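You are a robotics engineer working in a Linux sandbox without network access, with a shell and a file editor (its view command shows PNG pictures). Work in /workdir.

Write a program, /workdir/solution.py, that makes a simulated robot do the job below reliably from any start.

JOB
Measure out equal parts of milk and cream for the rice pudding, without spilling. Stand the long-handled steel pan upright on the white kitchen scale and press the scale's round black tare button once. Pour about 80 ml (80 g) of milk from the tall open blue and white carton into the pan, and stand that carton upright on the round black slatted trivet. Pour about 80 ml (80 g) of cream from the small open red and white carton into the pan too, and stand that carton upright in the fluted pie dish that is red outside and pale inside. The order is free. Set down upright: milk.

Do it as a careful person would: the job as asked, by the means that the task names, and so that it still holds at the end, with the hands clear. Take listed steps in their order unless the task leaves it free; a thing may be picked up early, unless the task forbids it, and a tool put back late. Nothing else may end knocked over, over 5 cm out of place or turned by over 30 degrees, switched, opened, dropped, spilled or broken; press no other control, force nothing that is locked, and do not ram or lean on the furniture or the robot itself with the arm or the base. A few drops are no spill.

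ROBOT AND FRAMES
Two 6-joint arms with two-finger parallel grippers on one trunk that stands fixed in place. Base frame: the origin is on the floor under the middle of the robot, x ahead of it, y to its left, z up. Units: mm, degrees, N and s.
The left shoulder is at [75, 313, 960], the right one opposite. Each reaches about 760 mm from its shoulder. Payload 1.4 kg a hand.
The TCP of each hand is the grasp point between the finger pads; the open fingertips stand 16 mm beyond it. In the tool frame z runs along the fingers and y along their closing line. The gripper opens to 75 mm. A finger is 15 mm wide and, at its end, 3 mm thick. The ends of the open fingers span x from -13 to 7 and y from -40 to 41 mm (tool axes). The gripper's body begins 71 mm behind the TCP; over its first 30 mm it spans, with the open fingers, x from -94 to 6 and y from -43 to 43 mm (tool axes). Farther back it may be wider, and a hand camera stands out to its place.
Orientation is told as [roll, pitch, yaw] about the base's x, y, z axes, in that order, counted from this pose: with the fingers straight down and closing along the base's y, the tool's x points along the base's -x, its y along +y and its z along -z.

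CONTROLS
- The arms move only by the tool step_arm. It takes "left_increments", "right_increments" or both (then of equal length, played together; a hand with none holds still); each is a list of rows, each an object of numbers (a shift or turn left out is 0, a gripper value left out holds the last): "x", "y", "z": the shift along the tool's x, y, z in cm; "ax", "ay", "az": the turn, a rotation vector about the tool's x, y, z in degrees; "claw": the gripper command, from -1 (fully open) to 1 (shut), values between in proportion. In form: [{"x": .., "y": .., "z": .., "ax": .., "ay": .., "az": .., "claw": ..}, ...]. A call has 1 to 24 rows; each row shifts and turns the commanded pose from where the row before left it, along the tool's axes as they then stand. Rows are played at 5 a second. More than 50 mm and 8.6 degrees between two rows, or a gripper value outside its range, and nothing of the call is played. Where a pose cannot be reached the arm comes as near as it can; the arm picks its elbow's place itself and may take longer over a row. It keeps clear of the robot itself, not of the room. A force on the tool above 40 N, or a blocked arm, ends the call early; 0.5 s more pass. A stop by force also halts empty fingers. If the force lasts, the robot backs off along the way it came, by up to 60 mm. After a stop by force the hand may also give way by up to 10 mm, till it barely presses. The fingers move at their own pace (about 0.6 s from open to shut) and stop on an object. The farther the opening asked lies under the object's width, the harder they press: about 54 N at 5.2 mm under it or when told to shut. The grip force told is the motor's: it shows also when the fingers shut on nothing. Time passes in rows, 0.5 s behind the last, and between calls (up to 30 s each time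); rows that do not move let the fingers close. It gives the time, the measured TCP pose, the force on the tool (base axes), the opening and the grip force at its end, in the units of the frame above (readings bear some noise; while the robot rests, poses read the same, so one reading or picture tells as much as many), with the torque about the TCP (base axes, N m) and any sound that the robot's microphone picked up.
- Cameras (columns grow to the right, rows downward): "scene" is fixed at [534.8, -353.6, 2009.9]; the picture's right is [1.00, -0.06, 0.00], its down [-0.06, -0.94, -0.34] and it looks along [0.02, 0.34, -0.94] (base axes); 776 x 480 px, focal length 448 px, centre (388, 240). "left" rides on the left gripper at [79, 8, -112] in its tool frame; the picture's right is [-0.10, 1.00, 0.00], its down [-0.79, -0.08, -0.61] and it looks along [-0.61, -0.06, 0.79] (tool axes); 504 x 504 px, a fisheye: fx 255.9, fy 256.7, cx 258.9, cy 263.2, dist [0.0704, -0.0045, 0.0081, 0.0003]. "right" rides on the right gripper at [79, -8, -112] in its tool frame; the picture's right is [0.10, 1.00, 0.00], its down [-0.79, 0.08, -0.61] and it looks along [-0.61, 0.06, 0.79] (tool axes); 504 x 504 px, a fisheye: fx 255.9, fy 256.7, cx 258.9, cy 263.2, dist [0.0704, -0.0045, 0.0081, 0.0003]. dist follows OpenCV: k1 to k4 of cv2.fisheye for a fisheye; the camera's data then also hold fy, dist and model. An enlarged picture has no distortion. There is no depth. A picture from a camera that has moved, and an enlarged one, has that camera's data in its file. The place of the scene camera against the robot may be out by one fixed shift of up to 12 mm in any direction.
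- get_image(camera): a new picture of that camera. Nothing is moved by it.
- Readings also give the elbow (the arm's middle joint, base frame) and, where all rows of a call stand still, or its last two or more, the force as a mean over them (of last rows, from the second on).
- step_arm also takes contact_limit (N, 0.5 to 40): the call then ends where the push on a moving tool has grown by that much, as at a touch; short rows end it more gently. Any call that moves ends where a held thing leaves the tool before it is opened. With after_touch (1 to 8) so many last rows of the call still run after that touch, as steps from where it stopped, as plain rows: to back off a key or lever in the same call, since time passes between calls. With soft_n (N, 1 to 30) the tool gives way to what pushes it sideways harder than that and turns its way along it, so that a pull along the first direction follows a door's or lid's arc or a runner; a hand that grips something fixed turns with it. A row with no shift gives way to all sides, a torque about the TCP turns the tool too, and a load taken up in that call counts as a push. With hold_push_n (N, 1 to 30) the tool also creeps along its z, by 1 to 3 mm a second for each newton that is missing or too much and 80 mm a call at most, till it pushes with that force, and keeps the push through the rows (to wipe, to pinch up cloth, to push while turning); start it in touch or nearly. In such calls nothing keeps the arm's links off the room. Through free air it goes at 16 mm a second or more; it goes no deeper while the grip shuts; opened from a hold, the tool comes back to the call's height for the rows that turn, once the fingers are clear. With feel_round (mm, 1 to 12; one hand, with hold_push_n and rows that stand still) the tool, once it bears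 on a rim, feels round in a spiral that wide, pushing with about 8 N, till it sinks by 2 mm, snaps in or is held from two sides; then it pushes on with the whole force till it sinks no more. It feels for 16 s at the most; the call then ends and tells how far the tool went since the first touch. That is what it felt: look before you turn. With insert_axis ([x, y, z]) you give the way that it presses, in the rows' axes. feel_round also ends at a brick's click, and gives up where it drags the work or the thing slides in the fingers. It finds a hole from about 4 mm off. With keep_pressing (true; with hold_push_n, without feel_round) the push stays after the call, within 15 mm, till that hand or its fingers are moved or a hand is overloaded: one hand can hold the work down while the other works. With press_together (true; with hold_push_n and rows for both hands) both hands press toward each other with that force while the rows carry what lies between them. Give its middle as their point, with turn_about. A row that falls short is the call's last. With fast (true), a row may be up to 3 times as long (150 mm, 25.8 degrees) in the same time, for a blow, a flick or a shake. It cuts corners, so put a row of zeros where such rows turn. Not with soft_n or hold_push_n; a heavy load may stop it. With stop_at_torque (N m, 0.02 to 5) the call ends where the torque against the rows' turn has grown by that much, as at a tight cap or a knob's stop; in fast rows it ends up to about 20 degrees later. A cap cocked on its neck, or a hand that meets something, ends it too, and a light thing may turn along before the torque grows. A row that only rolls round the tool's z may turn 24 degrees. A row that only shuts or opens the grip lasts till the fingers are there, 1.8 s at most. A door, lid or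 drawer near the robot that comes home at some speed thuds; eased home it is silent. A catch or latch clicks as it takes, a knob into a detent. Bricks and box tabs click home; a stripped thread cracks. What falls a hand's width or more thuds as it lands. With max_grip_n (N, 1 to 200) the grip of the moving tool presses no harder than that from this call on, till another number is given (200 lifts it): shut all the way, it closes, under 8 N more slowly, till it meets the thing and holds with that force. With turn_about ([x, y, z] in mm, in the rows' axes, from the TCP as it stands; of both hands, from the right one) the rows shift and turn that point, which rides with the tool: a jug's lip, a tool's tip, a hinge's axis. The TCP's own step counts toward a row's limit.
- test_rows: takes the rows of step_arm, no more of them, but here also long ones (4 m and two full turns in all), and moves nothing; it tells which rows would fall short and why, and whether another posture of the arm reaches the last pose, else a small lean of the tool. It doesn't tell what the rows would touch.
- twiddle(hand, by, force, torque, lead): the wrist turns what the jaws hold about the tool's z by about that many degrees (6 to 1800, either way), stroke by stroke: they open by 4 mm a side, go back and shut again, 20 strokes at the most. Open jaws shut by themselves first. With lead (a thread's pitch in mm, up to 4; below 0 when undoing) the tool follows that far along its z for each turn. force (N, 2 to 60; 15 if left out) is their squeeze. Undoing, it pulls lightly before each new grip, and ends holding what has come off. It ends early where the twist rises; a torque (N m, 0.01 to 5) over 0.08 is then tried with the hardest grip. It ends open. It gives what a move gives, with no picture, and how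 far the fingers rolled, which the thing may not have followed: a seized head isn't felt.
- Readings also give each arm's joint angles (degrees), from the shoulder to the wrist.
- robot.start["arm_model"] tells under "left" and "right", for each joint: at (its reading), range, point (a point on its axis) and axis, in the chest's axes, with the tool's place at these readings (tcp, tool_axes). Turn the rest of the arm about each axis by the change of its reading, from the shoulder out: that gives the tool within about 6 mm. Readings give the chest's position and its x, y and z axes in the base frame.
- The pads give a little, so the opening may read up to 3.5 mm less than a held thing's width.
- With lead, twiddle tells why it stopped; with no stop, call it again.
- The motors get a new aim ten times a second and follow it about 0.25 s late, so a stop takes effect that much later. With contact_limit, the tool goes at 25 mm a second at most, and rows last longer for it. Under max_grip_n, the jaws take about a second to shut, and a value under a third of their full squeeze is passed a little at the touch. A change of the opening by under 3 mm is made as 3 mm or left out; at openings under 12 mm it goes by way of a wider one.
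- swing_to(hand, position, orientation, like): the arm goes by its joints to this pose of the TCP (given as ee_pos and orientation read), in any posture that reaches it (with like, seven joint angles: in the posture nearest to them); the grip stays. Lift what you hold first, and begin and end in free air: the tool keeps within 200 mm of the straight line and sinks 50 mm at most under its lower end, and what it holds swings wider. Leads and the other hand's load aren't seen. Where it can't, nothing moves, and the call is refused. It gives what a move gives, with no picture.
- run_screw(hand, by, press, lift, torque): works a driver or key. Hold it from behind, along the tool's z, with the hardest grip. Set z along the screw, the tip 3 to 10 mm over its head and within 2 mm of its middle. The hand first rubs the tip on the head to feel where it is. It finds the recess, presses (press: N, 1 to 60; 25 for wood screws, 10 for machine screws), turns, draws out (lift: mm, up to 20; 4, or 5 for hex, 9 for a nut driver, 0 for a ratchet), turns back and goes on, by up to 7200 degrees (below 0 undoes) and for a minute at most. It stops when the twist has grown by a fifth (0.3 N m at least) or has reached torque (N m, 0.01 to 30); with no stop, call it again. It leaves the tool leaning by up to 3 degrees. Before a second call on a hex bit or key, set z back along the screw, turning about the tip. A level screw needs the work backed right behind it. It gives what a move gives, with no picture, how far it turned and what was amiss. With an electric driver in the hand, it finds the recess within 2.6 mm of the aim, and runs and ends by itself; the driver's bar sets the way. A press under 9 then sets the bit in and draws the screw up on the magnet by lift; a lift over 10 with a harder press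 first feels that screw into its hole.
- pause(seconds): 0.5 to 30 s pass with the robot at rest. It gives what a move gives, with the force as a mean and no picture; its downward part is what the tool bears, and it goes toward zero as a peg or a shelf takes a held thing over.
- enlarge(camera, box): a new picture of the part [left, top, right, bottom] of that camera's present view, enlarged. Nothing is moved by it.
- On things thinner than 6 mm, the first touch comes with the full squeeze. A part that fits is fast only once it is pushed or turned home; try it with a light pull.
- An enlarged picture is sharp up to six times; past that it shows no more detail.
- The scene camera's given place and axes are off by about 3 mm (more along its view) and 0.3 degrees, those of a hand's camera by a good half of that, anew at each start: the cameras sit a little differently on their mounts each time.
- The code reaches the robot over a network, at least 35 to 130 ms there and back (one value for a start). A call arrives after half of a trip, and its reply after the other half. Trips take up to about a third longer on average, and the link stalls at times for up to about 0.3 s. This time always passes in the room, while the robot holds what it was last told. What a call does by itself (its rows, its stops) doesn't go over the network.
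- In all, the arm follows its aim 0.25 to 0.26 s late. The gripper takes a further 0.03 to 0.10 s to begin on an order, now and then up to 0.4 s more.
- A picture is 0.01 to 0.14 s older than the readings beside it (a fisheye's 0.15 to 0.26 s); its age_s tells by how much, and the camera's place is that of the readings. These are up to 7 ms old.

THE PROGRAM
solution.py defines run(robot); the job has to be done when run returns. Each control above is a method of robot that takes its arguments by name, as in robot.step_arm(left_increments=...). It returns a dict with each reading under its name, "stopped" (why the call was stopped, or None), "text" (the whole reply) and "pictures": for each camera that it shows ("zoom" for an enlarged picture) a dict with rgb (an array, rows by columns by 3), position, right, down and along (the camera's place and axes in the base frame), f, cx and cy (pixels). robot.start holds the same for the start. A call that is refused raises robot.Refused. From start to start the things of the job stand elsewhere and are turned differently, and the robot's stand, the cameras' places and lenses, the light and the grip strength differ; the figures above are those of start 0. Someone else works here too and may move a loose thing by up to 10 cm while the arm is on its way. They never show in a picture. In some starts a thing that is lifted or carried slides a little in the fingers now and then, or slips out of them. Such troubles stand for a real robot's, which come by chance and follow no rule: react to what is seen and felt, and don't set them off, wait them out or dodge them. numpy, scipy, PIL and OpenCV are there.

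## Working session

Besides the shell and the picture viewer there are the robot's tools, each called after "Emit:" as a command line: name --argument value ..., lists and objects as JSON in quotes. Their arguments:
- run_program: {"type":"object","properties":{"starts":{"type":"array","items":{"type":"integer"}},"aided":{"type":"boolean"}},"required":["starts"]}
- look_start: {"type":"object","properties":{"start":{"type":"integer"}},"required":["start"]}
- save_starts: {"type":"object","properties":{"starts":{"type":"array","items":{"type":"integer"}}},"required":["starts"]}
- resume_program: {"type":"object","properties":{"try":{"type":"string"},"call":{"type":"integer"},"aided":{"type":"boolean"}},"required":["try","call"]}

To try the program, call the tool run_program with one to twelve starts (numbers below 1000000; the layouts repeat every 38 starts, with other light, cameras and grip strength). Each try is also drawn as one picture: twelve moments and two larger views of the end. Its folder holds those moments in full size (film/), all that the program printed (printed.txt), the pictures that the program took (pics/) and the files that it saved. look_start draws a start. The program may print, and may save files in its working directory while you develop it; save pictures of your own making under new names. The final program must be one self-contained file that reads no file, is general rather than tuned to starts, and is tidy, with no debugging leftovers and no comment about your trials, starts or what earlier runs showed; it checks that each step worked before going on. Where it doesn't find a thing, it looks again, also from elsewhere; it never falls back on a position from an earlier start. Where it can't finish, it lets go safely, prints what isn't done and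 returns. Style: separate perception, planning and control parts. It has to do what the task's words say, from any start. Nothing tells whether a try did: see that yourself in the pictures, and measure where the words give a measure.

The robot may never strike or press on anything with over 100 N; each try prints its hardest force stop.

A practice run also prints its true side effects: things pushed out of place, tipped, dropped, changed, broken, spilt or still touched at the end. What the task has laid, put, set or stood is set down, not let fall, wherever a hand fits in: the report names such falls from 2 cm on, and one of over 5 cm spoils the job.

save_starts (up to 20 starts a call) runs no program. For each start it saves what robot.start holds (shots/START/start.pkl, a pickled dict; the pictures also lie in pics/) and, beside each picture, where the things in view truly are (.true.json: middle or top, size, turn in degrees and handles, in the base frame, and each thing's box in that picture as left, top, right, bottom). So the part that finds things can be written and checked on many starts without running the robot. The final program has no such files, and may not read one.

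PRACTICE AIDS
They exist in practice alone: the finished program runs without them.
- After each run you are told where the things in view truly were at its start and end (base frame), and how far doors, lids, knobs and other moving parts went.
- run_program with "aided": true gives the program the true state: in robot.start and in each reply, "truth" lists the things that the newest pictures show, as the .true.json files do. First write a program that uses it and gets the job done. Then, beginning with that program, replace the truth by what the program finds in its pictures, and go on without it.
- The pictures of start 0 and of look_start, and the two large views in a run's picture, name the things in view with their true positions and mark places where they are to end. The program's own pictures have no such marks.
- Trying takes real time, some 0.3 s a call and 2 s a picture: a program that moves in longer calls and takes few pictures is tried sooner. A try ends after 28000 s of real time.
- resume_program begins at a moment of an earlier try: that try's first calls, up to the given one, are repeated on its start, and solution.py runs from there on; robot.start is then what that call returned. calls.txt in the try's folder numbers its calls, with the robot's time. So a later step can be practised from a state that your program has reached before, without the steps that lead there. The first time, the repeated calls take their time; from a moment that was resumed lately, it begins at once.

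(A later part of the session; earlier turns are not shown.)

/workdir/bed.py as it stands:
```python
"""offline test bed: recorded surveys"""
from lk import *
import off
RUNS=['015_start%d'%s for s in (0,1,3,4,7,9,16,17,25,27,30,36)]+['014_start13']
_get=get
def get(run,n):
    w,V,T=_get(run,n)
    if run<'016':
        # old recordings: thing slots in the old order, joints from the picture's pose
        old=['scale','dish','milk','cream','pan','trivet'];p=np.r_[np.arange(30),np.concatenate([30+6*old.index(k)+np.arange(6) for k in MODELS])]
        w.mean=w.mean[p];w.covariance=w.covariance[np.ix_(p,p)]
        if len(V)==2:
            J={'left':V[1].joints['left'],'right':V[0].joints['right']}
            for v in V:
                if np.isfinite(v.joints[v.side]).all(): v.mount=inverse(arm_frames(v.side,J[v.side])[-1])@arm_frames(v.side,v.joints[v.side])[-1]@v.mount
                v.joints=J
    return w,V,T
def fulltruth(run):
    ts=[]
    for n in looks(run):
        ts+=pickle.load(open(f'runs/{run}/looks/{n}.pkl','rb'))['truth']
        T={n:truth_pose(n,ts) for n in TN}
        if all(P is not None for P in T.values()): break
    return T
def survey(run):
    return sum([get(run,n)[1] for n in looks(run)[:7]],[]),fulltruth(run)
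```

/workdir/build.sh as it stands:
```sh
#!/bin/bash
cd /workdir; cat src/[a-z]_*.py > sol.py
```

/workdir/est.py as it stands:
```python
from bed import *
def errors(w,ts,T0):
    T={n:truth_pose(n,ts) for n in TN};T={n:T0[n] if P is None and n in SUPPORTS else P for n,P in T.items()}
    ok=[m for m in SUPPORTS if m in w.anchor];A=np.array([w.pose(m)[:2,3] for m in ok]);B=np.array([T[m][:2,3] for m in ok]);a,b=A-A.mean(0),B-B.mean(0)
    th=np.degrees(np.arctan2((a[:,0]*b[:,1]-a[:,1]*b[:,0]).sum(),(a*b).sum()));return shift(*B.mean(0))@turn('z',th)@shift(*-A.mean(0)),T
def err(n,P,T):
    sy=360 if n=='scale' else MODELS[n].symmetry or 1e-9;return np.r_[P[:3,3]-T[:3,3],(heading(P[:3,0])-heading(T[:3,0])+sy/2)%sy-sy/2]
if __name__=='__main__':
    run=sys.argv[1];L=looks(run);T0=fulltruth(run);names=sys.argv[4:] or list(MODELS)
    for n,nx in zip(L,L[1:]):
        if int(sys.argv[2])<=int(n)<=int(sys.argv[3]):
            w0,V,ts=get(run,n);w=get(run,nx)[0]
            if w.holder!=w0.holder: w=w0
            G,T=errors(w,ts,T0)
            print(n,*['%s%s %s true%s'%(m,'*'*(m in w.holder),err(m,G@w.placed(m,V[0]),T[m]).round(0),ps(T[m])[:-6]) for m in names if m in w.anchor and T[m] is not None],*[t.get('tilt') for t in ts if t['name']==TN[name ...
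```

```bash
cd /workdir && cat sim.py; cat dev/wrap.py
```

```text
"""kinematic dry run with perfect perception"""
import sol,sys,time,pickle,json,traceback
from sol import *
from off import truth_pose,TN,read_pose
np.set_printoptions(precision=1,suppress=True,linewidth=200)
def things(s):
    ts=sum([json.load(open(f'shots/{s}/pics/000_{c}.true.json'))['things'] for c in('scene','left','right')],[])
    T={n:truth_pose(n,ts) for n in TN}
    if T['scale'] is None:
        b=[t for t in ts if 'tare' in t['name']][0]['centre'];T['scale']=shift(b[0]+86,b[1]+55,900)
    return T
class R:
    class Refused(Exception): pass
    def __init__(s,n,seed):
        s.start=pickle.load(open(f'shots/{n}/start.pkl','rb'));s.T=things(n);s.t=0;s.rng=np.random.default_rng(seed+1000*int(n));s.mv=s.rng.choice(list(TN)) if seed else None;s.mt=s.rng.uniform(40,200)
        s.cmd={h:read_pose(s.start,h) for h in SIDES};s.gap={h:75 for h in SIDES};s.held={};s.vol=dict(milk=s.rng.uniform(140,300),cream=s.rng.uniform(120,220));s.g=0;s.wet=-9;s.tare=0;s.calls=0;s.pics=0;s.minc=99;s.ev=[]
    def rep(s):
        r=dict(time=s.t,stopped=None,text='')
        for h in SIDES:
            P=s.cmd[h];r[h+'_ee_pos']=P[:3,3];r[h+'_orientation']=Rotation.from_matrix(P[:3,:3]@np.diag([-1.,1,-1])).as_euler('xyz',degrees=True);r[h+'_joint angles']=np.insert(arm_joints(h,P),2,0);r[h+'_finger_gap']=s.gap[h]
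        return r
    def flow(s,dt):
        s.t+=dt
        for h,(n,P) in s.held.items():
            s.T[n]=s.cmd[h]@P
            if n!='pan' and lean(s.T[n])>30:
                m=MODELS[n];w=m.width-2;th=np.radians(lean(s.T[n]));z=np.linspace(0,m.height,200)
                hs=np.arange(0,40,.25)[:,None];V=(np.clip(w/2-10+((m.lip[2]-z)*np.cos(th)+hs)/np.sin(th),0,w).mean(1)*w*m.height/1000);H=np.interp(s.vol[n],V,hs[:,0])
                q=min(.7*H**1.5*dt,max(s.vol[n]-V[0],0));s.vol[n]-=q;s.g+=q;s.wet=s.t if q>.02 else s.wet
        if s.mv and s.t>s.mt and s.mv not in [n for n,P in s.held.values()] and not(s.mv in('scale','pan') and s.tare) and not any(length(s.T[s.mv][:2,3]-s.T[k][:2,3])<70 for k in s.T if k!=s.mv):
            for _ in range(50):
                a=s.rng.uniform(0,6.3);d=s.rng.uniform(40,100);P=shift(d*np.cos(a),d*np.sin(a))@s.T[s.mv]@turn('z',s.rng.uniform(-25,25));pts=carry(P,MODELS[s.mv].skin)
                if P[0,3]>s.T['scale'][0,3]-170 and P[0,3]<s.T['scale'][0,3]+(170 if s.mv=='dish' else 80) and all(MODELS[k].distance(s.T[k],pts).min()>8 for k in s.T if k!=s.mv) and all(ball_distance(pts,arm_balls(arm_frames(h,arm_joints(h,s.cmd[h])),75)).min()>120 for h in SIDES):
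                    s.T[s.mv]=P;s.ev.append(f'MOVE {s.mv}');s.mv=None;break
    def step_arm(s,**k):
        s.calls+=1
        for i in range(max(map(len,k.values()))):
            for h in SIDES:
                if h+'_increments' not in k: continue
                r=k[h+'_increments'][i];v=np.array([r.get(a,0) for a in('x','y','z','ax','ay','az')])*[10,10,10,1,1,1];assert length(v[:3])<=50 and length(v[3:])<=8.6
                s.cmd[h]=s.cmd[h]@to_pose(v);q=arm_joints(h,s.cmd[h]);assert np.isfinite(q).all()
                if 'claw' in r:
                    g=37.5*(1-r['claw']);p=s.cmd[h][:3,3]
                    if g<1 and h not in s.held and s.gap[h]>1:
                        for n in STANDS:
                            if MODELS[n].distance(s.T[n],p[None])[0]<0: s.held[h]=n,inverse(s.cmd[h])@s.T[n];s.ev.append(f'{h[0]}:{n}')
                    if h in s.held and g>MODELS[s.held[h][0]].width: del s.held[h]
                    s.gap[h]=MODELS[s.held[h][0]].width if h in s.held else g
                if length(carry(s.cmd[h],FINGERTIP[None])[0]-carry(s.T['scale'],BUTTON[None])[0])<6: s.tare=1
            s.flow(.2)
        s.flow(.6);return s.rep()
    def swing_to(s,hand,position,orientation,like): s.cmd[hand]=read_pose({hand+'_ee_pos':position,hand+'_orientation':orientation},hand);s.flow(3);return s.rep()
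    def pause(s,seconds): s.flow(seconds+.1);return s.rep()
_route=sol.route
def troute(room,*a):
    t=time.time();r=_route(room,*a)
    if VERB and a[3]: print(room.side,a[3][0],'%.1fs'%(time.time()-t),*[np.r_[(hand_pose(*x)@a[3][1])[:3,3],x[3]].round() for x in r])
    return r
sol.route=troute;import os;VERB=os.environ.get('V');sol.MAX_SETBACKS=4
def go(n,seed):
    r=R(n,seed);sol.FRICTION=sol.FRICTION*0+1e-3;sol.STIFFNESS=sol.STIFFNESS*0+1e5
    sol.Arm.correct=lambda s,w:False
    def views(b): b.wait(.5);r.pics+=2;return [type('V',(),dict(joints=b.joints(),side='x'))]
    def track(w,n,v,*a):
        h=w.holder.get(n);w.put(n,inverse(r.cmd[h])@r.T[n] if h else shift(*r.T[n][:2,3],w.pose(n)[2,3] if n in w.anchor else 900)@turn('z',heading(r.T[n][:3,0])),h);return True
    def weigh(j,sides=0): r.pics+=1;r.flow(.15);return round(r.g+389*(1-r.tare)-min(7,r.g)*(r.t-r.wet<2))
    sol.Body.views=views;sol.Body.close_up=lambda *a:None;sol.track=sol.detect=track;sol.calibrate=lambda w,v:1;sol.Job.weigh=weigh
    oi=sol.Setback.__init__;sol.Setback.__init__=lambda s,*a:(r.ev.append('!'+a[0]),Exception.__init__(s,*a))[1]
    t=time.time();print(n,seed,end=' ')
    try: run(r)
    except Exception: print(traceback.format_exc()[-300:])
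    print('    t%.0f calls %d pics %d cpu %.0f g%.0f'%(r.t,r.calls,r.pics,time.time()-t,r.g),r.ev,flush=True)
if __name__=='__main__':
    for n in sys.argv[2:]: go(n,int(sys.argv[1]))
"""dev wrapper: logs to log.txt, pickles looks and job snapshots"""
import sys,os,time,pickle,traceback,copy
sys.path.insert(0,'/workdir')
import numpy as np,cv2
import importlib
sol=importlib.import_module(os.environ.get('SOL','sol'))
from sol import *
from off import truth_pose,TN
np.set_printoptions(precision=1,suppress=True,linewidth=220)
S=type('S',(),dict(n=0,t=0,truth=[],f=None,job=None,k=0,fits=[]))()
def log(*a):
    print('%3d %5.1f'%(S.n,S.t),*a,file=S.f,flush=True)
class Rob:
    def __init__(s,r): s.r=r;s.start=r.start;s.Refused=r.Refused
    def __getattr__(s,k):
        f=getattr(s.r,k)
        def g(**kw):
            rep=f(**kw);S.n+=1;S.t=rep.get('time',S.t)
            if rep.get('truth') and k=='get_image': S.truth=rep['truth']+S.truth[:40]
            if rep.get('stopped'): log('STOPPED',rep['stopped'],rep['text'][:400])
            t=rep.get('text','')
            for l in t.split('\n'):
                if 'sound' in l.lower() or 'heard' in l.lower(): log('SOUND',l[:200])
            if k=='step_arm' and not rep.get('stopped') and any(x in t for x in('out of reach','short','slid','slip','left the')): log('TEXT',t[:300].replace('\n',' / '))
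            S.last=rep
            return rep
        return g
def pack(v):
    d=dict(v.__dict__);d['_maps']={};d['rgb']=cv2.imencode('.png',v.rgb.astype('uint8'),[cv2.IMWRITE_PNG_COMPRESSION,1])[1];return d
def unpack(d):
    v=sol.View.__new__(sol.View);v.__dict__.update(d);v.rgb=cv2.imdecode(d['rgb'],1);return v
def wstate(w): return dict(mean=w.mean.copy(),covariance=w.covariance.copy(),anchor=dict(w.anchor),holder=dict(w.holder))
def unworld(d):
    w=sol.World();w.__dict__.update(copy.deepcopy(d));return w
def hook(obj,name,before=None,after=None):
    f=getattr(obj,name)
    def g(*a,**k):
        if before: before(*a,**k)
        r=f(*a,**k)
        if after: after(r,*a,**k)
        return r
    setattr(obj,name,g)
def ps(P): return '[%.0f %.0f %.0f|%.0f l%.1f]'%(*P[:3,3],heading(P[:3,0]),lean(P))
def hs(P): return '(%.0f %.0f %.0f|%.0f %.0f %.0f)'%tuple(hand_state(P))
def install():
    cv2.setNumThreads(1)
    os.makedirs('looks',exist_ok=True)
    J,B=sol.Job,sol.Body
    def views_after(r,b):
        S.views=r;S.vn=S.n
        pickle.dump(dict(w=wstate(b.world),v=[pack(v) for v in r],truth=S.truth,t=S.t),open('looks/%03d.pkl'%S.n,'wb'))
    hook(B,'views',after=views_after)
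    def cu(r,b,*a):
        if r is not None: pickle.dump(dict(w=wstate(b.world),v=[pack(r)],t=S.t),open('looks/%03dz.pkl'%S.n,'wb'))
    hook(B,'close_up',after=cu)
    hook(sol,'align',after=lambda r,w,n,v,*a:S.fits.append((n,r[1],r[2])))
    def printed(r,w,n,*a): S.fits.append(('PRINT',0,float(r)))
    hook(sol,'follow_print',after=printed)
    def fits():
        o='';last=None
        for n,c,s in S.fits:
            o+=(' %s %d:'%(n[:3],c) if n!=last else '/')+'%.0f'%(100*s);last=n
        S.fits=[];return o
    look=J.look
    def look2(j,*a,**k):
        w=j.world;S.fits=[];w0=w.copy();t0=time.process_time()
        try: return look(j,*a,**k)
        finally:
            o=''
            for n in w.anchor:
                if n not in w0.anchor: continue
                d=to_vector(inverse(w0.pose(n))@w.pose(n))
                if length(d[:3])>2 or length(d[3:] if MODELS[n].symmetry else d[3:5])>1.5: o+=' D%s%s'%(n[:3],d)
            for h in SIDES:
                q=j.body.arms[h].joints;d=w.tool(h,q)[:3,3]-w0.tool(h,q)[:3,3]
                if length(d)>1.5: o+=' D%s%s'%(h[0],d)
            for n,h in w.holder.items():
                P=w.tool(h,j.body.arms[h].joints)@w.pose(n);T=truth_pose(n,S.truth);t=[t for t in S.truth if t['name']==TN[n]]
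                o+=' held'+ps(P)+' F%.1f gap%.1f'%(j.body.arms[h].force,j.body.arms[h].gap)+(' true tilt %s'%t[0].get('tilt') if t else '')
            log('  look',fits(),o,'cpu%.1f'%(time.process_time()-t0))
    J.look=look2
    def snap(j):
        d={k:v for k,v in j.__dict__.items() if k not in('world','body','views')};d['views']=[pack(v) for v in j.views]
        pickle.dump(dict(job=d,w=wstate(j.world),arms=j.body.arms,lenses={h:pack(v) for h,v in j.body.lenses.items()}),open('looks/%03ds.pkl'%S.n,'wb'))
    hook(J,'step',before=snap)
    def surveyed(r,j):
        w=j.world;log('survey',fits())
        for h in SIDES: log(' ',h,w.part(h)[:9])
        log(' ',*[n+ps(w.pose(n))+(ps(truth_pose(n,S.truth)) if truth_pose(n,S.truth) is not None else '') for n in w.anchor])
    hook(J,'survey',after=surveyed)
    import fcntl,ctypes,gc
    def lock(*a): S.lock=open('/tmp/survey%d.lock'%(os.getpid()%2),'w');fcntl.flock(S.lock,fcntl.LOCK_EX)
    def unlock(*a): gc.collect();ctypes.CDLL('libc.so.6').malloc_trim(0);S.lock.close()
    hook(sol,'calibrate',before=lock);hook(J,'survey',after=unlock)
    for n in('take','tare','find','park','let_go'): hook(J,n,before=lambda j,*a,n=n,**k:log(n.upper(),*[x for x in a if isinstance(x,str)]))
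    hook(J,'need',before=lambda j,n:n in j.seen|j.checked or log('  NEED',n))
    hook(J,'find',after=lambda r,j,*a:log('  found',fits()))
    hook(J,'leave',before=lambda j,n,s,p:log('LEAVE',n,s,ps(p())))
    hook(J,'pour',before=lambda j,n,w,l,*a:log('POUR',n,w,l))
    hook(J,'weigh',after=lambda r,j,*a:log('  weigh',r))
    hook(sol,'route',after=lambda r,room,*a:log('  route',room.side,*['(%.0f %.0f %.0f|%.0f %.0f %.0f)'%tuple(x) for x in r]))
    hook(sol,'plan_grip',after=lambda r,*a:log('  grip %.1f'%r[0],r[1],hs(r[2]) if r[1] else ''))
    for n in('plan_pour','plan_stand','plan_spot'): pass
    hook(B,'set_gap',after=lambda r,b,h,g,*a,**k:log('  gap',h,g,b.arms[h].gap) if g==0 else None)
    def trimmed(r,b,h,*a,**k):
        A=b.arms[h];log('  trim',h,'off',b.world.tool(h,A.joints)[:3,3]-b.tool(h)[:3,3],'bias',A.bias,'F%.1f'%A.force)
    hook(B,'trim',after=trimmed)
    def borne(r,b,h,*a,**k):
        A=b.arms[h];log('  bear',h,'off',b.world.tool(h,A.joints)[:3,3]-b.tool(h)[:3,3],'F%.1f'%A.force)
    hook(B,'bear',after=borne)
    hook(sol.Doser,'step',after=lambda r,d,t,*a:log('    tilt %.1f g %s rate %.1f step %.2f'%(t,d.grams,d.rate,r)))
    oi=sol.Setback.__init__
    def init(s,*a): log('!!!',type(s).__name__,*a);Exception.__init__(s,*a)
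    sol.Setback.__init__=init
    hook(J,'__init__',after=lambda r,j,*a:setattr(S,'job',j))
def run(robot,resume=None):
    S.f=open('log.txt','w');install();t0=time.process_time()
    r=Rob(robot)
    if resume:
        d=pickle.load(open(resume,'rb'));S.n=int(resume.split('/')[-1][:3])
        def init(j,robot):
            j.world=unworld(d['w']);j.__dict__.update(d['job']);j.views=[unpack(v) for v in j.views];b=j.body=sol.Body.__new__(sol.Body)
            b.robot,b.world,b.time,b.arms=robot,j.world,0,d['arms'];b.lenses={h:unpack(v) for h,v in d['lenses'].items()};S.job=j
        sol.Job.__init__=init;sol.Job.survey=lambda j:None
    try: sol.run(r)
    except Exception:
        log(traceback.format_exc());print(traceback.format_exc()[-600:])
    log('END cpu %.0f'%(time.process_time()-t0),S.job.poured)
```

```bash
cd /workdir && ./build.sh && (timeout 550 python sim.py 0 4 7 25 30 0 16 > o0.txt 2>&1 & timeout 550 python sim.py 0 27 36 17 26 1 14 3 9 > o1.txt 2>&1; wait); cat o0.txt o1.txt
```

```text
4 0 Done: 78 g of milk and 80 g of cream are in the pan.
    t370 calls 180 pics 214 cpu 9 g158 ['r:pan', 'r:milk', 'r:cream']
7 0 Done: 78 g of milk and 80 g of cream are in the pan.
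    t356 calls 171 pics 200 cpu 6 g158 ['l:pan', 'l:milk', 'r:cream']
25 0 Done: 79 g of milk and 78 g of cream are in the pan.
    t362 calls 176 pics 202 cpu 4 g157 ['l:pan', 'l:milk', 'r:cream']
30 0 Done: 79 g of milk and 79 g of cream are in the pan.
    t361 calls 175 pics 203 cpu 7 g158 ['l:pan', 'l:milk', 'r:cream']
0 0 Done: 80 g of milk and 79 g of cream are in the pan.
    t360 calls 177 pics 204 cpu 8 g159 ['l:pan', 'l:milk', 'r:cream']
16 0 Done: 79 g of milk and 79 g of cream are in the pan.
    t356 calls 172 pics 200 cpu 9 g158 ['l:pan', 'l:milk', 'r:cream']
27 0 Done: 79 g of milk and 81 g of cream are in the pan.
    t350 calls 170 pics 196 cpu 9 g160 ['l:pan', 'l:milk', 'r:cream']
36 0 Done: 79 g of milk and 80 g of cream are in the pan.
    t413 calls 195 pics 230 cpu 10 g159 ['l:pan', 'l:milk', 'l:cream', 'r:cream']
17 0 Done: 78 g of milk and 78 g of cream are in the pan.
    t346 calls 170 pics 195 cpu 8 g156 ['l:pan', 'l:milk', 'r:cream']
26 0 Done: 79 g of milk and 81 g of cream are in the pan.
    t352 calls 171 pics 199 cpu 8 g160 ['l:pan', 'l:milk', 'r:cream']
1 0 Done: 79 g of milk and 79 g of cream are in the pan.
    t343 calls 169 pics 193 cpu 8 g158 ['l:pan', 'l:milk', 'r:cream']
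14 0 Done: 79 g of milk and 79 g of cream are in the pan.
    t345 calls 170 pics 195 cpu 10 g158 ['r:pan', 'l:milk', 'r:cream']
3 0 Done: 79 g of milk and 80 g of cream are in the pan.
    t349 calls 172 pics 195 cpu 8 g159 ['l:pan', 'l:milk', 'r:cream']
9 0 Done: 78 g of milk and 80 g of cream are in the pan.
    t358 calls 176 pics 203 cpu 7 g158 ['l:pan', 'l:milk', 'r:cream']
```

```bash
cd /workdir && cat src/c_perception.py
```

```text
# ---------------------------------------------------------------------------
# Perception
# ---------------------------------------------------------------------------

def camera_pose(picture):
    pose = shift(*picture["position"])
    axes = np.array([picture["right"], picture["down"], picture["along"]]).T
    pose[:3, :3] = Rotation.from_matrix(axes).as_matrix()
    return pose


def sample(image, pixels):
    """Image values at an array of pixels."""
    flat = pixels.reshape(-1, 2).astype(np.float32)
    grid = np.resize(flat, (len(flat) // 512 + 1, 512, 2))
    values = cv2.remap(image, grid, None, cv2.INTER_LINEAR)
    return values.reshape(grid.shape[0] * 512, -1)[:len(flat)].reshape(pixels.shape[:-1] + image.shape[2:])


def ramp(value, low, high):
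    return np.clip((value - low) / (high - low), 0.0, 1.0)


def ink(grey, size):
    """The share of light that is taken by dark things narrower than size."""
    return 1.0 - grey / (cv2.morphologyEx(grey, cv2.MORPH_CLOSE, np.ones((size, size))) + 1.0)


class View:
    """A picture of a hand camera, with the joint readings and openings of both arms."""

    def __init__(self, side, picture, joints, gaps):
        self.side, self.joints, self.gaps = side, joints, gaps
        self.mount = inverse(arm_frames(side, joints[side])[-1]) @ camera_pose(picture)
        self.rgb = np.asarray(picture["rgb"], np.uint8)
        self.focus = np.array([picture["f"], picture.get("fy", picture["f"])])
        self.centre = np.array([picture["cx"], picture["cy"]]) - 0.5
        self.fisheye = picture.get("dist")
        self._maps = {}

    def _stretch(self, angle):
        return np.polyval([*self.fisheye[::-1], 1.0], angle * angle)

    def pixels(self, points):
        """Pixels of points in the camera's frame."""
        if self.fisheye is None:
            return points[..., :2] / np.maximum(points[..., 2:], 1.0) * self.focus + self.centre
        radius = np.hypot(points[..., 0], points[..., 1]) + 1e-9
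        angle = np.minimum(np.arctan2(radius, points[..., 2]), 1.6)
        return points[..., :2] * (angle * self._stretch(angle) / radius)[..., None] * self.focus + self.centre

    def rays(self, pixels):
        """Directions of a fisheye's pixels in the camera's frame."""
        flat = (pixels - self.centre) / self.focus
        angle = radius = length(flat) + 1e-9
        for _ in range(6):
            angle = radius / self._stretch(angle)
        return np.c_[flat * (np.sin(angle) / radius)[:, None], np.cos(angle)]

    def layer(self, name):
        """A map over the picture: "smooth", "clear", "edges", "striped", "spot" or a colour."""
        if name not in self._maps:
            if " or " in name:
                self._maps[name] = np.maximum(*map(self.layer, name.split(" or ")))
            else:
                makers = {"smooth": self._smooth, "clear": self._clear, "edges": self._edges,
                          "striped": self._striped, "spot": self._spot}
                self._maps[name] = makers[name]() if name in makers else self._colour(name)
        return self._maps[name]

    def _smooth(self):
        return 4.0 * (cv2.GaussianBlur(np.float32(self.rgb), (0, 0), 0.7) + 8.0) ** 0.75

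    def _clear(self):
        """Where neither the gripper nor the lens's border is in the way."""
        hidden = np.zeros(self.rgb.shape[:2], np.uint8)
        inner = self.gaps[self.side] / 2
        finger = np.array([(8, inner - 1, 17), (-14, inner - 1, 17), (8, inner + 4, 17), (8, inner - 1, -70),
                           (-94, inner - 1, -70), (8, inner + 26, -66), (-60, inner + 26, -66)], float)
        body = np.array(list(itertools.product((-94, 8), (-60, 0, 60), (-60, -101, -140))), float)
        for part in (finger, finger * (1, -1, 1), body):
            outline = self.pixels(carry(inverse(self.mount), part)).clip(-4000, 4000)
            cv2.fillConvexPoly(hidden, cv2.convexHull(outline.astype(np.int32)), 1)
        hidden[[0, -1]] = hidden[:, [0, -1]] = 1
        if self.fisheye is not None:
            rows, columns = np.indices(hidden.shape)
            hidden[np.hypot(columns - self.centre[0], rows - self.centre[1]) > 1.15 * self.focus[0]] = 1
        return 1.0 - cv2.dilate(hidden, np.ones((7, 7), np.uint8)).astype(np.float32)

    def _edges(self):
        """Edge directions as doubled angles, so that clutter averages out."""
        smooth = cv2.GaussianBlur(self.layer("smooth"), (0, 0), 0.7)
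        dx, dy = cv2.Sobel(smooth, -1, 1, 0) / 8, cv2.Sobel(smooth, -1, 0, 1) / 8
        xx, yy, xy = (dx * dx).mean(2), (dy * dy).mean(2), (dx * dy).mean(2)
        field = np.dstack([xx - yy, 2 * xy]) / (xx + yy + 25.0)[..., None]
        return cv2.GaussianBlur(field, (0, 0), 1.2)

    def _striped(self):
        return ramp(length(cv2.GaussianBlur(self.layer("edges"), (0, 0), 2.0)), 0.1, 0.3)

    def _spot(self):
        return ink(cv2.GaussianBlur(self.rgb.mean(2, np.float32), (0, 0), 1.0), 25)

    def _colour(self, name):
        red, green, blue = np.moveaxis(cv2.GaussianBlur(np.float32(self.rgb), (0, 0), 1.0) + 8.0, 2, 0)
        if name == "red":
            return ramp(red / np.maximum(green, blue), 2.0, 2.7) * ramp(red, 45.0, 70.0)
        if name == "blue":
            return ramp(blue / red, 1.3, 1.8) * ramp(blue, 35.0, 55.0)
        if name == "pale":
            return ramp(green, 70.0, 120.0) * ramp(green / red, 0.55, 0.7)
        neutral = ramp(-red / green, -1.4, -1.22)
        return neutral * ramp(-green, -220.0, -140.0) if name == "grey" else neutral


class World:
    """Estimates of the arms' errors and of the things' poses, with their covariance.

    An arm has six joint offsets, a shift of its base and an error of its
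    camera's mount. A thing has a pose: in the base frame, or in the frame of
    the tool that holds it.
    """

    ARM_SPREAD = [0.7, 0.7, 0.7, 4.0, 2.0, 3.0, 20.0, 6.0, 5.0, 1.5, 1.5, 1.5, 0.17, 0.17, 0.17]
    ARM_DRIFT = [0.08, 0.1, 0.1, 0.18, 0.14, 0.14] + [0.0] * 9
    RESTING = [8.0, 8.0, 0.3, 0.1, 0.1, 5.0]
    GRIPPED = [5.0, 2.5, 5.0, 3.0, 6.0, 3.0]

    def __init__(self):
        self.slots = {side: np.arange(15) + 15 * k for k, side in enumerate(SIDES)}
        self.slots.update({name: np.arange(6) + 30 + 6 * k for k, name in enumerate(MODELS)})
        self.mean = np.zeros(30 + 6 * len(MODELS))
        self.covariance = np.diag(np.square(self.ARM_SPREAD * 2 + self.RESTING * len(MODELS)))
        self.anchor, self.holder = {}, {}

    def part(self, name, state=None):
        return (self.mean if state is None else state)[self.slots[name]]

    def frames(self, side, joints, state=None):
        """The true frames of an arm at the given readings."""
        error = self.part(side, state)
        return [shift(*error[6:9]) @ frame for frame in arm_frames(side, joints + error[:6])]

    def tool(self, side, joints, state=None):
        return self.frames(side, joints, state)[-1]

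    def joints(self, side, tool):
        """The readings at which the tool truly has the given poses."""
        error = self.part(side)
        return arm_joints(side, shift(*-error[6:9]) @ tool) - error[:6]

    def camera(self, view, state=None):
        error = to_pose(self.part(view.side, state)[9:])
        return self.tool(view.side, view.joints[view.side], state) @ error @ view.mount

    def pose(self, name, state=None):
        """A thing's pose in the base frame, or in the tool's frame if it is held."""
        error = to_pose(self.part(name, state))
        pose = error @ self.anchor[name]
        if name not in self.holder:
            pose[:3, 3] = self.anchor[name][:3, 3] + error[:3, 3]
        return pose

    def frame(self, name, view, state=None):
        """The frame in which a thing's pose is given, at the time of a view."""
        side = self.holder.get(name)
        return self.tool(side, view.joints[side], state) if side else np.eye(4)

    def placed(self, name, view, state=None):
        """A thing's pose in the base frame at the time of a view."""
        return self.frame(name, view, state) @ self.pose(name, state)

    def seen(self, name, view, state=None):
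        """A thing's pose in the frame of a view's camera."""
        return inverse(self.camera(view, state)) @ self.placed(name, view, state)

    def resting(self):
        return [name for name in self.anchor if name not in self.holder]

    def copy(self):
        twin = World()
        twin.adopt(self)
        return twin

    def adopt(self, twin):
        self.mean, self.covariance = twin.mean.copy(), twin.covariance.copy()
        self.anchor, self.holder = dict(twin.anchor), dict(twin.holder)

    def put(self, name, pose, holder=None):
        """Start a new estimate of a thing's pose."""
        slot = self.slots[name]
        self.anchor[name], self.mean[slot] = pose, 0.0
        self.covariance[slot] = self.covariance[:, slot] = 0.0
        self.covariance[slot, slot] = np.square(self.GRIPPED if holder else self.RESTING)
        self.holder.pop(name, None)
        if holder:
            self.holder[name] = holder

    def drift(self):
        """Allow for the arms' errors changing with posture and load, and for things shifting."""
        for name, slot in self.slots.items():
            spread = self.ARM_DRIFT if name in SIDES else self.GRIPPED if name in self.holder else self.RESTING
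            self.covariance[slot, slot] += np.square(spread) * (1.0 if name in SIDES else 0.05)

    def slope(self, function, state, slots):
        """Value of a function of the state, and its slope in the given entries."""
        value = function(state)
        steps = 0.01 * np.eye(len(state))[slots]
        return value, np.stack([function(state + step) - value for step in steps], -1) / 0.01

    def refine(self, state, measures):
        """One robust Gauss-Newton step; measures are (slots, slope, error, weight)."""
        information = np.linalg.inv(self.covariance)
        pull = information @ (self.mean - state)
        for slots, slope, error, weight in measures:
            information[np.ix_(slots, slots)] += slope.T @ (slope * weight[:, None])
            pull[slots] += slope.T @ (weight * error)
        covariance = np.linalg.inv(information)
        return state + covariance @ pull, (covariance + covariance.T) / 2


def features(view):
    """The rays to the distinct spots of a picture, and the words that describe them."""
    grey = (16.0 * np.sqrt(view.rgb.mean(2))).clip(0, 255).astype(np.uint8)
    sift = cv2.SIFT_create(1200, contrastThreshold=0.015)
    spots, words = sift.detectAndCompute(grey, view.layer("clear").astype(np.uint8))
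    if len(spots) < 3:
        return np.zeros((3, 3)), np.zeros((3, 128))
    return view.rays(np.array([spot.pt for spot in spots]) - 0.25), np.sqrt(words / (words.sum(1)[:, None] + 1e-6))


def match(first, second):
    """Pairs of rays to the same features in two pictures."""
    unlike = 1.0 - first[1] @ second[1].T
    best, nearest = unlike.argmin(1), np.partition(unlike, 1, axis=1)
    good = (unlike.argmin(0)[best] == np.arange(len(best))) & (nearest[:, 0] < 0.6 * nearest[:, 1])
    return np.stack([first[0][good], second[0][best[good]]], 1)


def calibrate(world, views):
    """Find the arms' errors from the condition that rays to one feature meet.

    What is left over at each view is put down to a small turn of its camera.
    """
    found = [features(view) for view in views]
    pairs = {(i, j): match(found[i], found[j]) for i, j in itertools.combinations(range(len(views)), 2)}
    pairs = {key: rays for key, rays in pairs.items() if len(rays) >= 10}
    if not pairs:
        raise Trouble("the hand cameras show too little to calibrate the arms")
    numbers, rays = np.repeat(list(pairs), [len(rays) for rays in pairs.values()], 0), np.vstack(list(pairs.values()))

    def misses(state, turns=np.eye(4)):
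        cameras = (np.array([world.camera(view, state) for view in views]) @ turns)[numbers]
        directions = np.einsum("nkij,nkj->nki", cameras[..., :3, :3], rays)
        normals = np.cross((cameras[:, 0] - cameras[:, 1])[:, None, :3, 3], directions)
        volume = np.sum(normals[:, 0] * directions[:, 1], 1)
        return volume / np.sqrt(np.sum(normals ** 2, (1, 2)) + 1.0) * views[0].focus[0]

    def small_turns(angles):
        return turn("x", angles[0::3]) @ turn("y", angles[1::3]) @ turn("z", angles[2::3])

    state, slots = world.mean, np.arange(30)
    for width in (25, 20, 15, 10, 7, 5, 3, 2, 1.5, 1, 1, 1, 0.7, 0.7, 0.7):
        miss, slope = world.slope(misses, state, slots)
        weight = 0.15 / (width + miss ** 2 / width) ** 2
        state, covariance = world.refine(state, [(slots, slope, -miss, weight)])
    world.mean, world.covariance = state, covariance
    angles = least_squares(lambda angles: np.r_[misses(state, small_turns(angles)), 3.0 * angles],
                           np.zeros(3 * len(views)), loss="cauchy", f_scale=0.7, max_nfev=12).x
    for view, correction in zip(views, small_turns(angles)):
        view.mount = view.mount @ correction


def outline(edges, seen, view):
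    """Pixels and normals of edge points for poses in a camera's frame, and which of them show."""
    eye = -np.einsum("...ji,...j->...i", seen[..., :3, :3], seen[..., :3, 3])[..., None, :] - edges[:, :3]
    shown = (np.sum(eye * edges[:, 6:9], -1) > 0) != (np.sum(eye * edges[:, 9:12], -1) > 0)
    pixels = view.pixels(carry(seen, edges[:, :3]))
    along = view.pixels(carry(seen, edges[:, :3] + edges[:, 3:6])) - pixels
    normals = along[..., ::-1] * (1, -1) / (length(along)[..., None] + 1e-9)
    return pixels, normals, shown & (sample(view.layer("clear"), pixels) > 0.5)


def edge_score(world, name, edges, poses, views, points=64):
    """How well edges in the pictures run along edges of a thing, for each pose."""
    edges = edges[::max(1, len(edges) // points)]
    total, count = 0.0, 6.0 * len(views)
    for view in views:
        pixels, normals, shown = outline(edges, inverse(world.camera(view)) @ world.frame(name, view) @ poses, view)
        field, (x, y) = sample(view.layer("edges"), pixels), np.moveaxis(normals, -1, 0)
        total += np.sum(shown * (field[..., 0] * (x * x - y * y) + field[..., 1] * 2 * x * y), -1)
        count += shown.sum(-1)
    return np.maximum(total / count, 0.0)


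def colour_score(world, patches, poses, views):
    """How well the colours in the pictures suit a model's patches, for each pose."""
    score = np.ones(len(poses))
    for colour, points, share in patches:
        total, count = 0.0, 0.1 * len(points) * len(views)
        for view in views:
            pixels = view.pixels(carry(inverse(world.camera(view)) @ poses, points))
            clear = sample(view.layer("clear"), pixels)
            total += np.sum(clear * sample(view.layer(colour), pixels), -1)
            count += clear.sum(-1)
        score *= np.minimum(total / count / share, 1.0)
    return score


def grid(centre, reach, step, yaws=(0.0,)):
    """Upright poses around a place."""
    x, y, yaw = table(*[centre[k] + np.arange(-reach[k], reach[k] + 1, step) for k in (0, 1)], yaws)
    return shift(x, y, centre[2]) @ turn("z", yaw)


def search(world, name, views, centre, reach):
    """Upright poses within reach of a place that suit the pictures, the best first."""
    model = MODELS[name]

    def marks(poses):
        return colour_score(world, [(*model.mark, 1.0)], poses, views) if model.mark else np.zeros(len(poses))

    poses = grid(centre, reach, 7.0)
    for rival in set(world.resting()) - {name}:
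        if abs(world.pose(rival)[2, 3] - centre[2]) < 4.0:
            inside = MODELS[rival].distance(world.pose(rival), poses[:, :3, 3] + 9.0 * UP) < 15.0
            poses = poses[~inside | inside.all()]
    scores = colour_score(world, model.patches, poses, views)
    if model.rims is not None:
        likely = scores >= 0.3 * scores.max()
        poses = poses[likely]
        scores = scores[likely] * edge_score(world, name, model.rims, poses, views, 24)
    found, wide = [], 6.0 if model.rims is not None else 30.0
    for _ in range(5):
        pose = poses[scores.argmax()]
        scores = scores * (length(poses[:, :2, 3] - pose[:2, 3]) > 35.0 + wide)
        for span, step, turns in ((wide, 6.0, np.arange(0.0, model.symmetry or 1.0, 8.0)),
                                  (6.0, 2.0, np.arange(-6.0, 6.1, 2.0) if model.symmetry else np.zeros(1))):
            near = grid(pose[:3, 3], (span, span), step, heading(pose[:3, 0]) + turns)
            fits = edge_score(world, name, model.edges, near, views, 64 if model.rims is None else 200)
            pose = near[(fits * (1.0 + 0.3 * marks(near))).argmax()]
        twins = pose @ turn("z", np.arange(0.0, 360.0, model.symmetry or 360.0))
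        found.append((fits.max() * colour_score(world, model.patches, pose[None], views)[0], twins[marks(twins).argmax()]))
    found.sort(key=lambda entry: -entry[0])
    return [pose for score, pose in found if score >= 0.6 * found[0][0]]


SLIDES = np.arange(0.0, 70.0, 3.0)


def nudge(world, name, views):
    """The pose near a thing's present one whose outline suits the pictures best."""
    model, pose, steps = MODELS[name], world.pose(name), np.arange(-6.0, 7.0)
    if name in world.holder:
        x, z, pitch = table(3.0 * steps, 2.0 * steps, 3.0 * steps)
        poses = shift(x, 0.0, z) @ turn("y", pitch) @ pose
        if name in CARTONS:
            poses = np.vstack([poses, (poses[abs(pitch) + abs(x) + abs(z) < 7.0, None] @ shift(z=-SLIDES)).reshape(-1, 4, 4)])
    else:
        poses = grid(pose[:3, 3], (12.0, 12.0), 2.0, heading(pose[:3, 0]) + (3.0 * steps if model.symmetry else 0.0))
    return poses[edge_score(world, name, model.edges, poses, views, 100).argmax()]


def in_sight(world, name, view, points):
    """Which points of a thing are hidden neither by any of the things nor by the other arm."""
    far = other(view.side)
    rays = between(carry(world.placed(name, view), points), world.camera(view)[:3, 3], np.linspace(0.01, 0.9, 30))
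    gaps = ball_distance(rays, arm_balls(world.frames(far, view.joints[far]), view.gaps[far]))
    for thing in world.anchor:
        gaps = np.minimum(gaps, MODELS[thing].distance(world.placed(thing, view), rays) + 11.0 * (thing == name))
    return gaps.min(0) > 0.0


def face_score(world, name, views):
    """How far the part of a thing's face that is in sight shows its colour."""
    colour, points, share = MODELS[name].face
    values = [share] * 4
    for view in views:
        pixels = view.pixels(carry(world.seen(name, view), points))
        shown = in_sight(world, name, view, points + 8.0 * UP) & (sample(view.layer("clear"), pixels) > 0.5)
        values += list(sample(view.layer(colour), pixels)[shown])
    return min(np.mean(values) / share, 1.0)


def measure_edges(view, pixels, normals, radius):
    """Distance along each normal to the strongest edge nearby that lies square to it, and its strength."""
    offsets, aside = np.arange(-radius - 1.0, radius + 1.1, 0.5), normals[:, None, ::-1] * (0.5, -0.5)
    spots = pixels[:, None] + offsets[:, None] * normals[:, None]
    left, profile, right = (sample(view.layer("smooth"), spots + side * aside) for side in (-1, 0, 1))
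    change, offsets = length(profile[:, 2:] - profile[:, :-2]), offsets[1:-1]
    peak = length(right - left)[:, 1:-1] < 0.35 * change + 0.5
    peak[:, 1:-1] &= (change[:, 1:-1] >= change[:, :-2]) & (change[:, 1:-1] >= change[:, 2:])
    peak[:, [0, -1]] = False
    worth = peak * np.sqrt(change) * np.exp(-0.5 * (offsets / radius) ** 2)
    best, rows = worth.argmax(1).clip(1, len(offsets) - 2), np.arange(len(pixels))
    before, top, after = (change[rows, best + k] for k in (-1, 0, 1))
    fraction = np.clip(0.25 * (after - before) / np.maximum(2 * top - before - after, 1e-3), -0.25, 0.25)
    return offsets[best] + fraction, top * peak[rows, best]


FEW_POINTS, GOOD_FIT, FAIR_FIT, POOR_FIT = 20.0, 0.8, 0.66, 0.5


class Fit(collections.namedtuple("Fit", "world count quality")):
    """A corrected world, the number of distinct outline points in view and their quality, about 1 for a true pose."""

    def evidence(self):
        return self.count * (self.quality - POOR_FIT)


def align(world, name, views):
    """Fit a thing's outline to the pictures."""
    model, fitted, edges = MODELS[name], world.copy(), MODELS[name].edges
    sights = [np.repeat(in_sight(world, name, view, edges[::3, :3]), 3)[:len(edges)] for view in views]
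    for radius in (15, 11) * (name in world.holder) + (7, 5, 4, 3, 3, 2, 2):
        measures, count, hits = [], 0.0, 0.0
        for view, sight in zip(views, sights):
            pixels, normals, shown = outline(edges, fitted.seen(name, view), view)
            shown &= sight
            if shown.sum() < 6:
                continue
            points, pixels, normals = edges[shown, :3], pixels[shown], normals[shown]
            error, strength = measure_edges(view, pixels, normals, radius)
            owners = {view.side, name, world.holder.get(name, name)}
            slots = np.sort(np.concatenate([world.slots[owner] for owner in owners]))
            seen, motion = world.slope(lambda state: world.seen(name, view, state), fitted.mean, slots)
            gradient = np.stack([np.sum((view.pixels(carry(seen, points) + step) - pixels) * normals, 1)
                                 for step in 0.01 * np.eye(3)], 1) / 0.01
            slope = np.einsum("ni,ijk,nj->nk", gradient, motion[:3], np.c_[points, np.ones(len(points))])
            distinct = 1.0 / np.exp(-cdist(pixels, pixels, "sqeuclidean") / 6.0).sum(1)
            weight = distinct * ramp(strength, 4.0, 25.0) / (1.0 + (2.0 * error / radius) ** 2) ** 2
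            measures.append((slots, slope, error, weight * min(1.0, 25.0 / distinct.sum())))
            count, hits = count + distinct.sum(), hits + distinct @ ((abs(error) < 1.3) & (strength > 5.0))
        fitted.mean, fitted.covariance = world.refine(fitted.mean, measures)
    quality = hits / max(count, 1.0) / model.crispness
    return Fit(fitted, count, quality * face_score(fitted, name, views) if model.face else quality)


def best_fit(world, name, views, poses):
    """The best of the fits that begin at the given poses."""
    fits = []
    for pose in poses:
        trial = world.copy()
        trial.put(name, pose, world.holder.get(name))
        fits.append(align(trial, name, views))
    return max(fits, key=Fit.evidence)


def detect(world, name, views, enough=FAIR_FIT):
    """Look for a thing around its last place and all over the counter; tells whether it is found."""
    poses = search(world, name, views, (600.0, 0.0, COUNTER), (320.0, 560.0))
    if name in world.anchor:
        poses += [world.pose(name), *search(world, name, views, world.pose(name)[:3, 3], (126.0, 126.0))]
    fit = best_fit(world, name, views, poses)
    found = fit.quality > enough and fit.count > 3.0 * FEW_POINTS
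    if found:
        world.adopt(fit.world)
    return found


def track(world, name, views):
    """Follow a known thing, which may have been moved or have slid.

    Gives True if it is seen, False if its place is in plain view and empty, and else None.
    """
    model, pose, fit = MODELS[name], world.pose(name), align(world, name, views)
    if fit.count < FEW_POINTS:
        return None
    doubtful, bar = fit.quality < GOOD_FIT, fit.evidence()
    near = best_fit(world, name, views, [nudge(world, name, views)]) if doubtful or name in world.holder else fit
    if near.quality > GOOD_FIT and near.evidence() > max(bar, 8.0) + 3.0 + 0.05 * near.count:
        fit, bar = near, near.evidence()
    if doubtful and name not in world.holder:
        poses, period = np.array(search(world, name, views, pose[:3, 3], (126.0, 126.0))), model.symmetry or 1.0
        twists = period * np.round(heading((inverse(pose) @ poses)[:, :3, 0]) / period)
        far = best_fit(world, name, views, poses @ turn("z", -twists))
        twist = abs(heading((inverse(pose) @ far.world.pose(name))[:3, 0]))
        if far.quality > GOOD_FIT and far.evidence() > max(bar, 8.0) + 8.0 + twist / 8.0:
            fit = far
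    if fit.quality > FAIR_FIT:
        world.adopt(fit.world)
        return True
    return False if fit.evidence() < -16.0 else None


def follow_print(world, name, earlier, view):
    """Follow a held carton by its print from one picture of its hand to the next; tells whether that worked."""
    model, held, lens = MODELS[name], world.pose(name), view.mount
    rays = match(features(earlier), features(view)) @ lens[:3, :3].T
    points = np.tile(lens[:3, 3], (len(rays), 1))
    for _ in range(20):
        points = points + model.distance(held, points).clip(max=50.0)[:, None] * rays[:, 0]
    printed = model.distance(held, points) < 0.5
    if printed.sum() < 7:
        return False

    def motion(slide):
        return shift(slide[0], 0.0, slide[1]) @ turn("y", slide[2])

    def misses(slide):
        sights = carry(motion(slide), points[printed]) - lens[:3, 3]
        return (sights / length(sights)[:, None] - rays[printed, 1]) * view.focus[0]

    slide = min(np.outer(-SLIDES, (held[0, 2], held[2, 2], 0.0)),
                key=lambda slide: np.log(10.0 + length(misses(slide))).sum())
    for width in (20.0, 4.0, 1.0):
        slide = least_squares(lambda slide: np.r_[misses(slide).ravel(), 0.1 * slide], slide,
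                              loss="cauchy", f_scale=width).x
    agreed = length(misses(slide)) < 2.0 + 0.06 * length(slide[:2])
    if agreed.sum() < max(6, 0.5 * len(agreed)):
        return False
    world.put(name, motion(slide) @ held, view.side)
    return True


def observe(world, earlier, views):
    """Follow the known things from earlier pictures to new ones; gives those that are seen and those that are gone."""
    world.drift()
    signs = {name: True for old, new in zip(earlier, views) for name in CARTONS
             if world.holder.get(name) == new.side and follow_print(world, name, old, new)}
    signs.update({name: track(world, name, views) for name in MODELS if name in set(world.anchor) - set(signs)})
    return {name for name in signs if signs[name]}, [name for name in world.resting() if signs[name] is False]


def differ(first, second, distance, angle):
    """Whether two poses lie farther apart than a distance or an angle."""
    change = to_vector(inverse(first) @ second)
    return length(change[:3]) > distance or length(change[3:]) > angle


def displaced(before, world):
    """The resting things that stand otherwise than they did before."""
    return [name for name in before.resting() if differ(before.pose(name), world.pose(name), 20.0, 20.0)]
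```

```bash
cd /workdir && cat chain.py; ls runs | tr '\n' ' '; df -h . | tail -1; (timeout 560 python chain.py > o0.txt 2>&1; cat o0.txt | cut -c1-260)
```

```text
"""replay recorded looks through observe(); chain.py PART [runs]"""
from est import *
import bed
cv2.setNumThreads(1)
F=[];al=sol.align
def al2(w,n,v): r=al(w,n,v);F.append((n,r));return r
sol.align=al2
def fs(n): return '/'.join('%d:%.0f'%(f.count,100*f.quality) for k,f in F if k==n)
def replay(run,E,Q,C,verbose=False):
    L=looks(run)[7:];T0=fulltruth(run);w=None;ev=[];prev=None
    for k in L:
        r,V,ts=get(run,k)
        if w is None: w=r.copy()
        else:
            ch=[n for n in r.anchor if r.holder.get(n)!=w.holder.get(n)]
            for n in ch: w.put(n,r.pose(n),r.holder.get(n))
            if any(n in r.holder for n in ch): ev=V;continue
        b=w.copy();F.clear();seen,gone=observe(w,ev,V);ev=V
        d=displaced(b,w)+gone
        G,T=errors(w,ts,T0)
        if d: print('ALARM',run,k,[(n,fs(n)) for n in d],flush=True)
        for n in w.anchor:
            f=[x for kk,x in F if kk==n]
            if f and f[0].count>=40:
                Q[n].append(f[0].quality);C[n,n in seen]+=1
                if verbose and n not in seen and f[0].count>60: print(' unseen',run,k,n,fs(n))
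            if T[n] is not None and n in seen and lean(w.placed(n,V[0]))<10:
                e=err(n,G@w.placed(n,V[0]),T[n]);E[n+'*'*(n in w.holder)].append((length(e[:2]),abs(e[2]),abs(e[3]) if MODELS[n].symmetry else 0))
if __name__=='__main__':
    from multiprocessing import Pool
    def one(run):
        E,Q,C=collections.defaultdict(list),collections.defaultdict(list),collections.Counter();replay(run,E,Q,C,os.environ.get('V'));return E,Q,C
    R=sys.argv[1:] or ['015_start%d'%s for s in (1,3,4,9,17,25,36)]+['018_start11']
    E,Q,C=collections.defaultdict(list),collections.defaultdict(list),collections.Counter()
    for e,q,c in Pool(2).map(one,R,1):
        for n in e: E[n]+=e[n]
        for n in q: Q[n]+=q[n]
        C+=c
    for n in sorted(E): print(n,'err50',np.percentile(E[n],50,0),'err90',np.percentile(E[n],90,0),'max',np.max(E[n],0),*(('q2/10/50',np.percentile(Q[n],[2,10,50])*100,'unseen',C[n,False],'of',len(Q[n])) if n in Q else ()))
003_start0 004_start13 004_start2 004_start7 004_start9 005_start0 005_start13 006_start13 007_start13 008_start13 009_start13 010_start13 011_start13 012_start13 013_start0 013_start17 013_start25 013_start27 013_start29 013_start36 013_start4 013_start7 014_start13 015_start0 015_start1 015_start16 015_start17 015_start25 015_start27 015_start3 015_start30 015_start36 015_start4 015_start7 015_start9 016_start27 017_start27 018_start0 018_start10 018_start11 018_start12 018_start16 018_start2 018_start27 018_start30 018_start5 018_start6 018_start7 018_start8 019_start0 019_start16 019_start30 019_start40 019_start43 019_start44 019_start46 019_start48 019_start50 019_start52 019_start53 019_start7 020_start0 021_start0 022_start0 /dev/vda        252G  7.1G   75G   9% /
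ALARM 015_start1 066 [('trivet', '52:66/52:86/53:75/54:64')]
cream err50 [3.3 0.5 0.8] err90 [5.5 0.9 3.6] max [13.7  1.2 13.5] q2/10/50 [ 61.8  78.1 101.3] unseen 6 of 252
cream* err50 [3.6 0.9 0.6] err90 [5.8 2.3 1.4] max [8.6 4.3 2.3]
dish err50 [1.8 0.3 0. ] err90 [3.5 0.6 0. ] max [6.6 1.1 0. ] q2/10/50 [ 76.2  86.2 101.3] unseen 0 of 390
milk err50 [4.2 0.2 0.9] err90 [7.5 0.5 3.5] max [13.9  0.7  5.3] q2/10/50 [ 87.8  96.8 109.6] unseen 0 of 296
milk* err50 [4.5 1.7 0.7] err90 [7.4 3.7 2.4] max [10.5  6.9  3.6]
pan err50 [3.3 1.  2.2] err90 [5.  1.6 5.1] max [ 7.8  1.7 12.4] q2/10/50 [ 68.5  84.1 100.8] unseen 8 of 426
pan* err50 [1.8 1.6 6. ] err90 [ 6.4  3.5 10.4] max [15.3  7.7 11. ]
scale err50 [3.  0.3 0.6] err90 [4.2 0.7 1. ] max [10.3  1.6  1.5] q2/10/50 [ 86.2  92.6 101.5] unseen 0 of 364
trivet err50 [2.  0.3 0. ] err90 [6.2 0.7 0. ] max [12.6  1.   0. ] q2/10/50 [ 60.6  74.6 101.2] unseen 2 of 224
```

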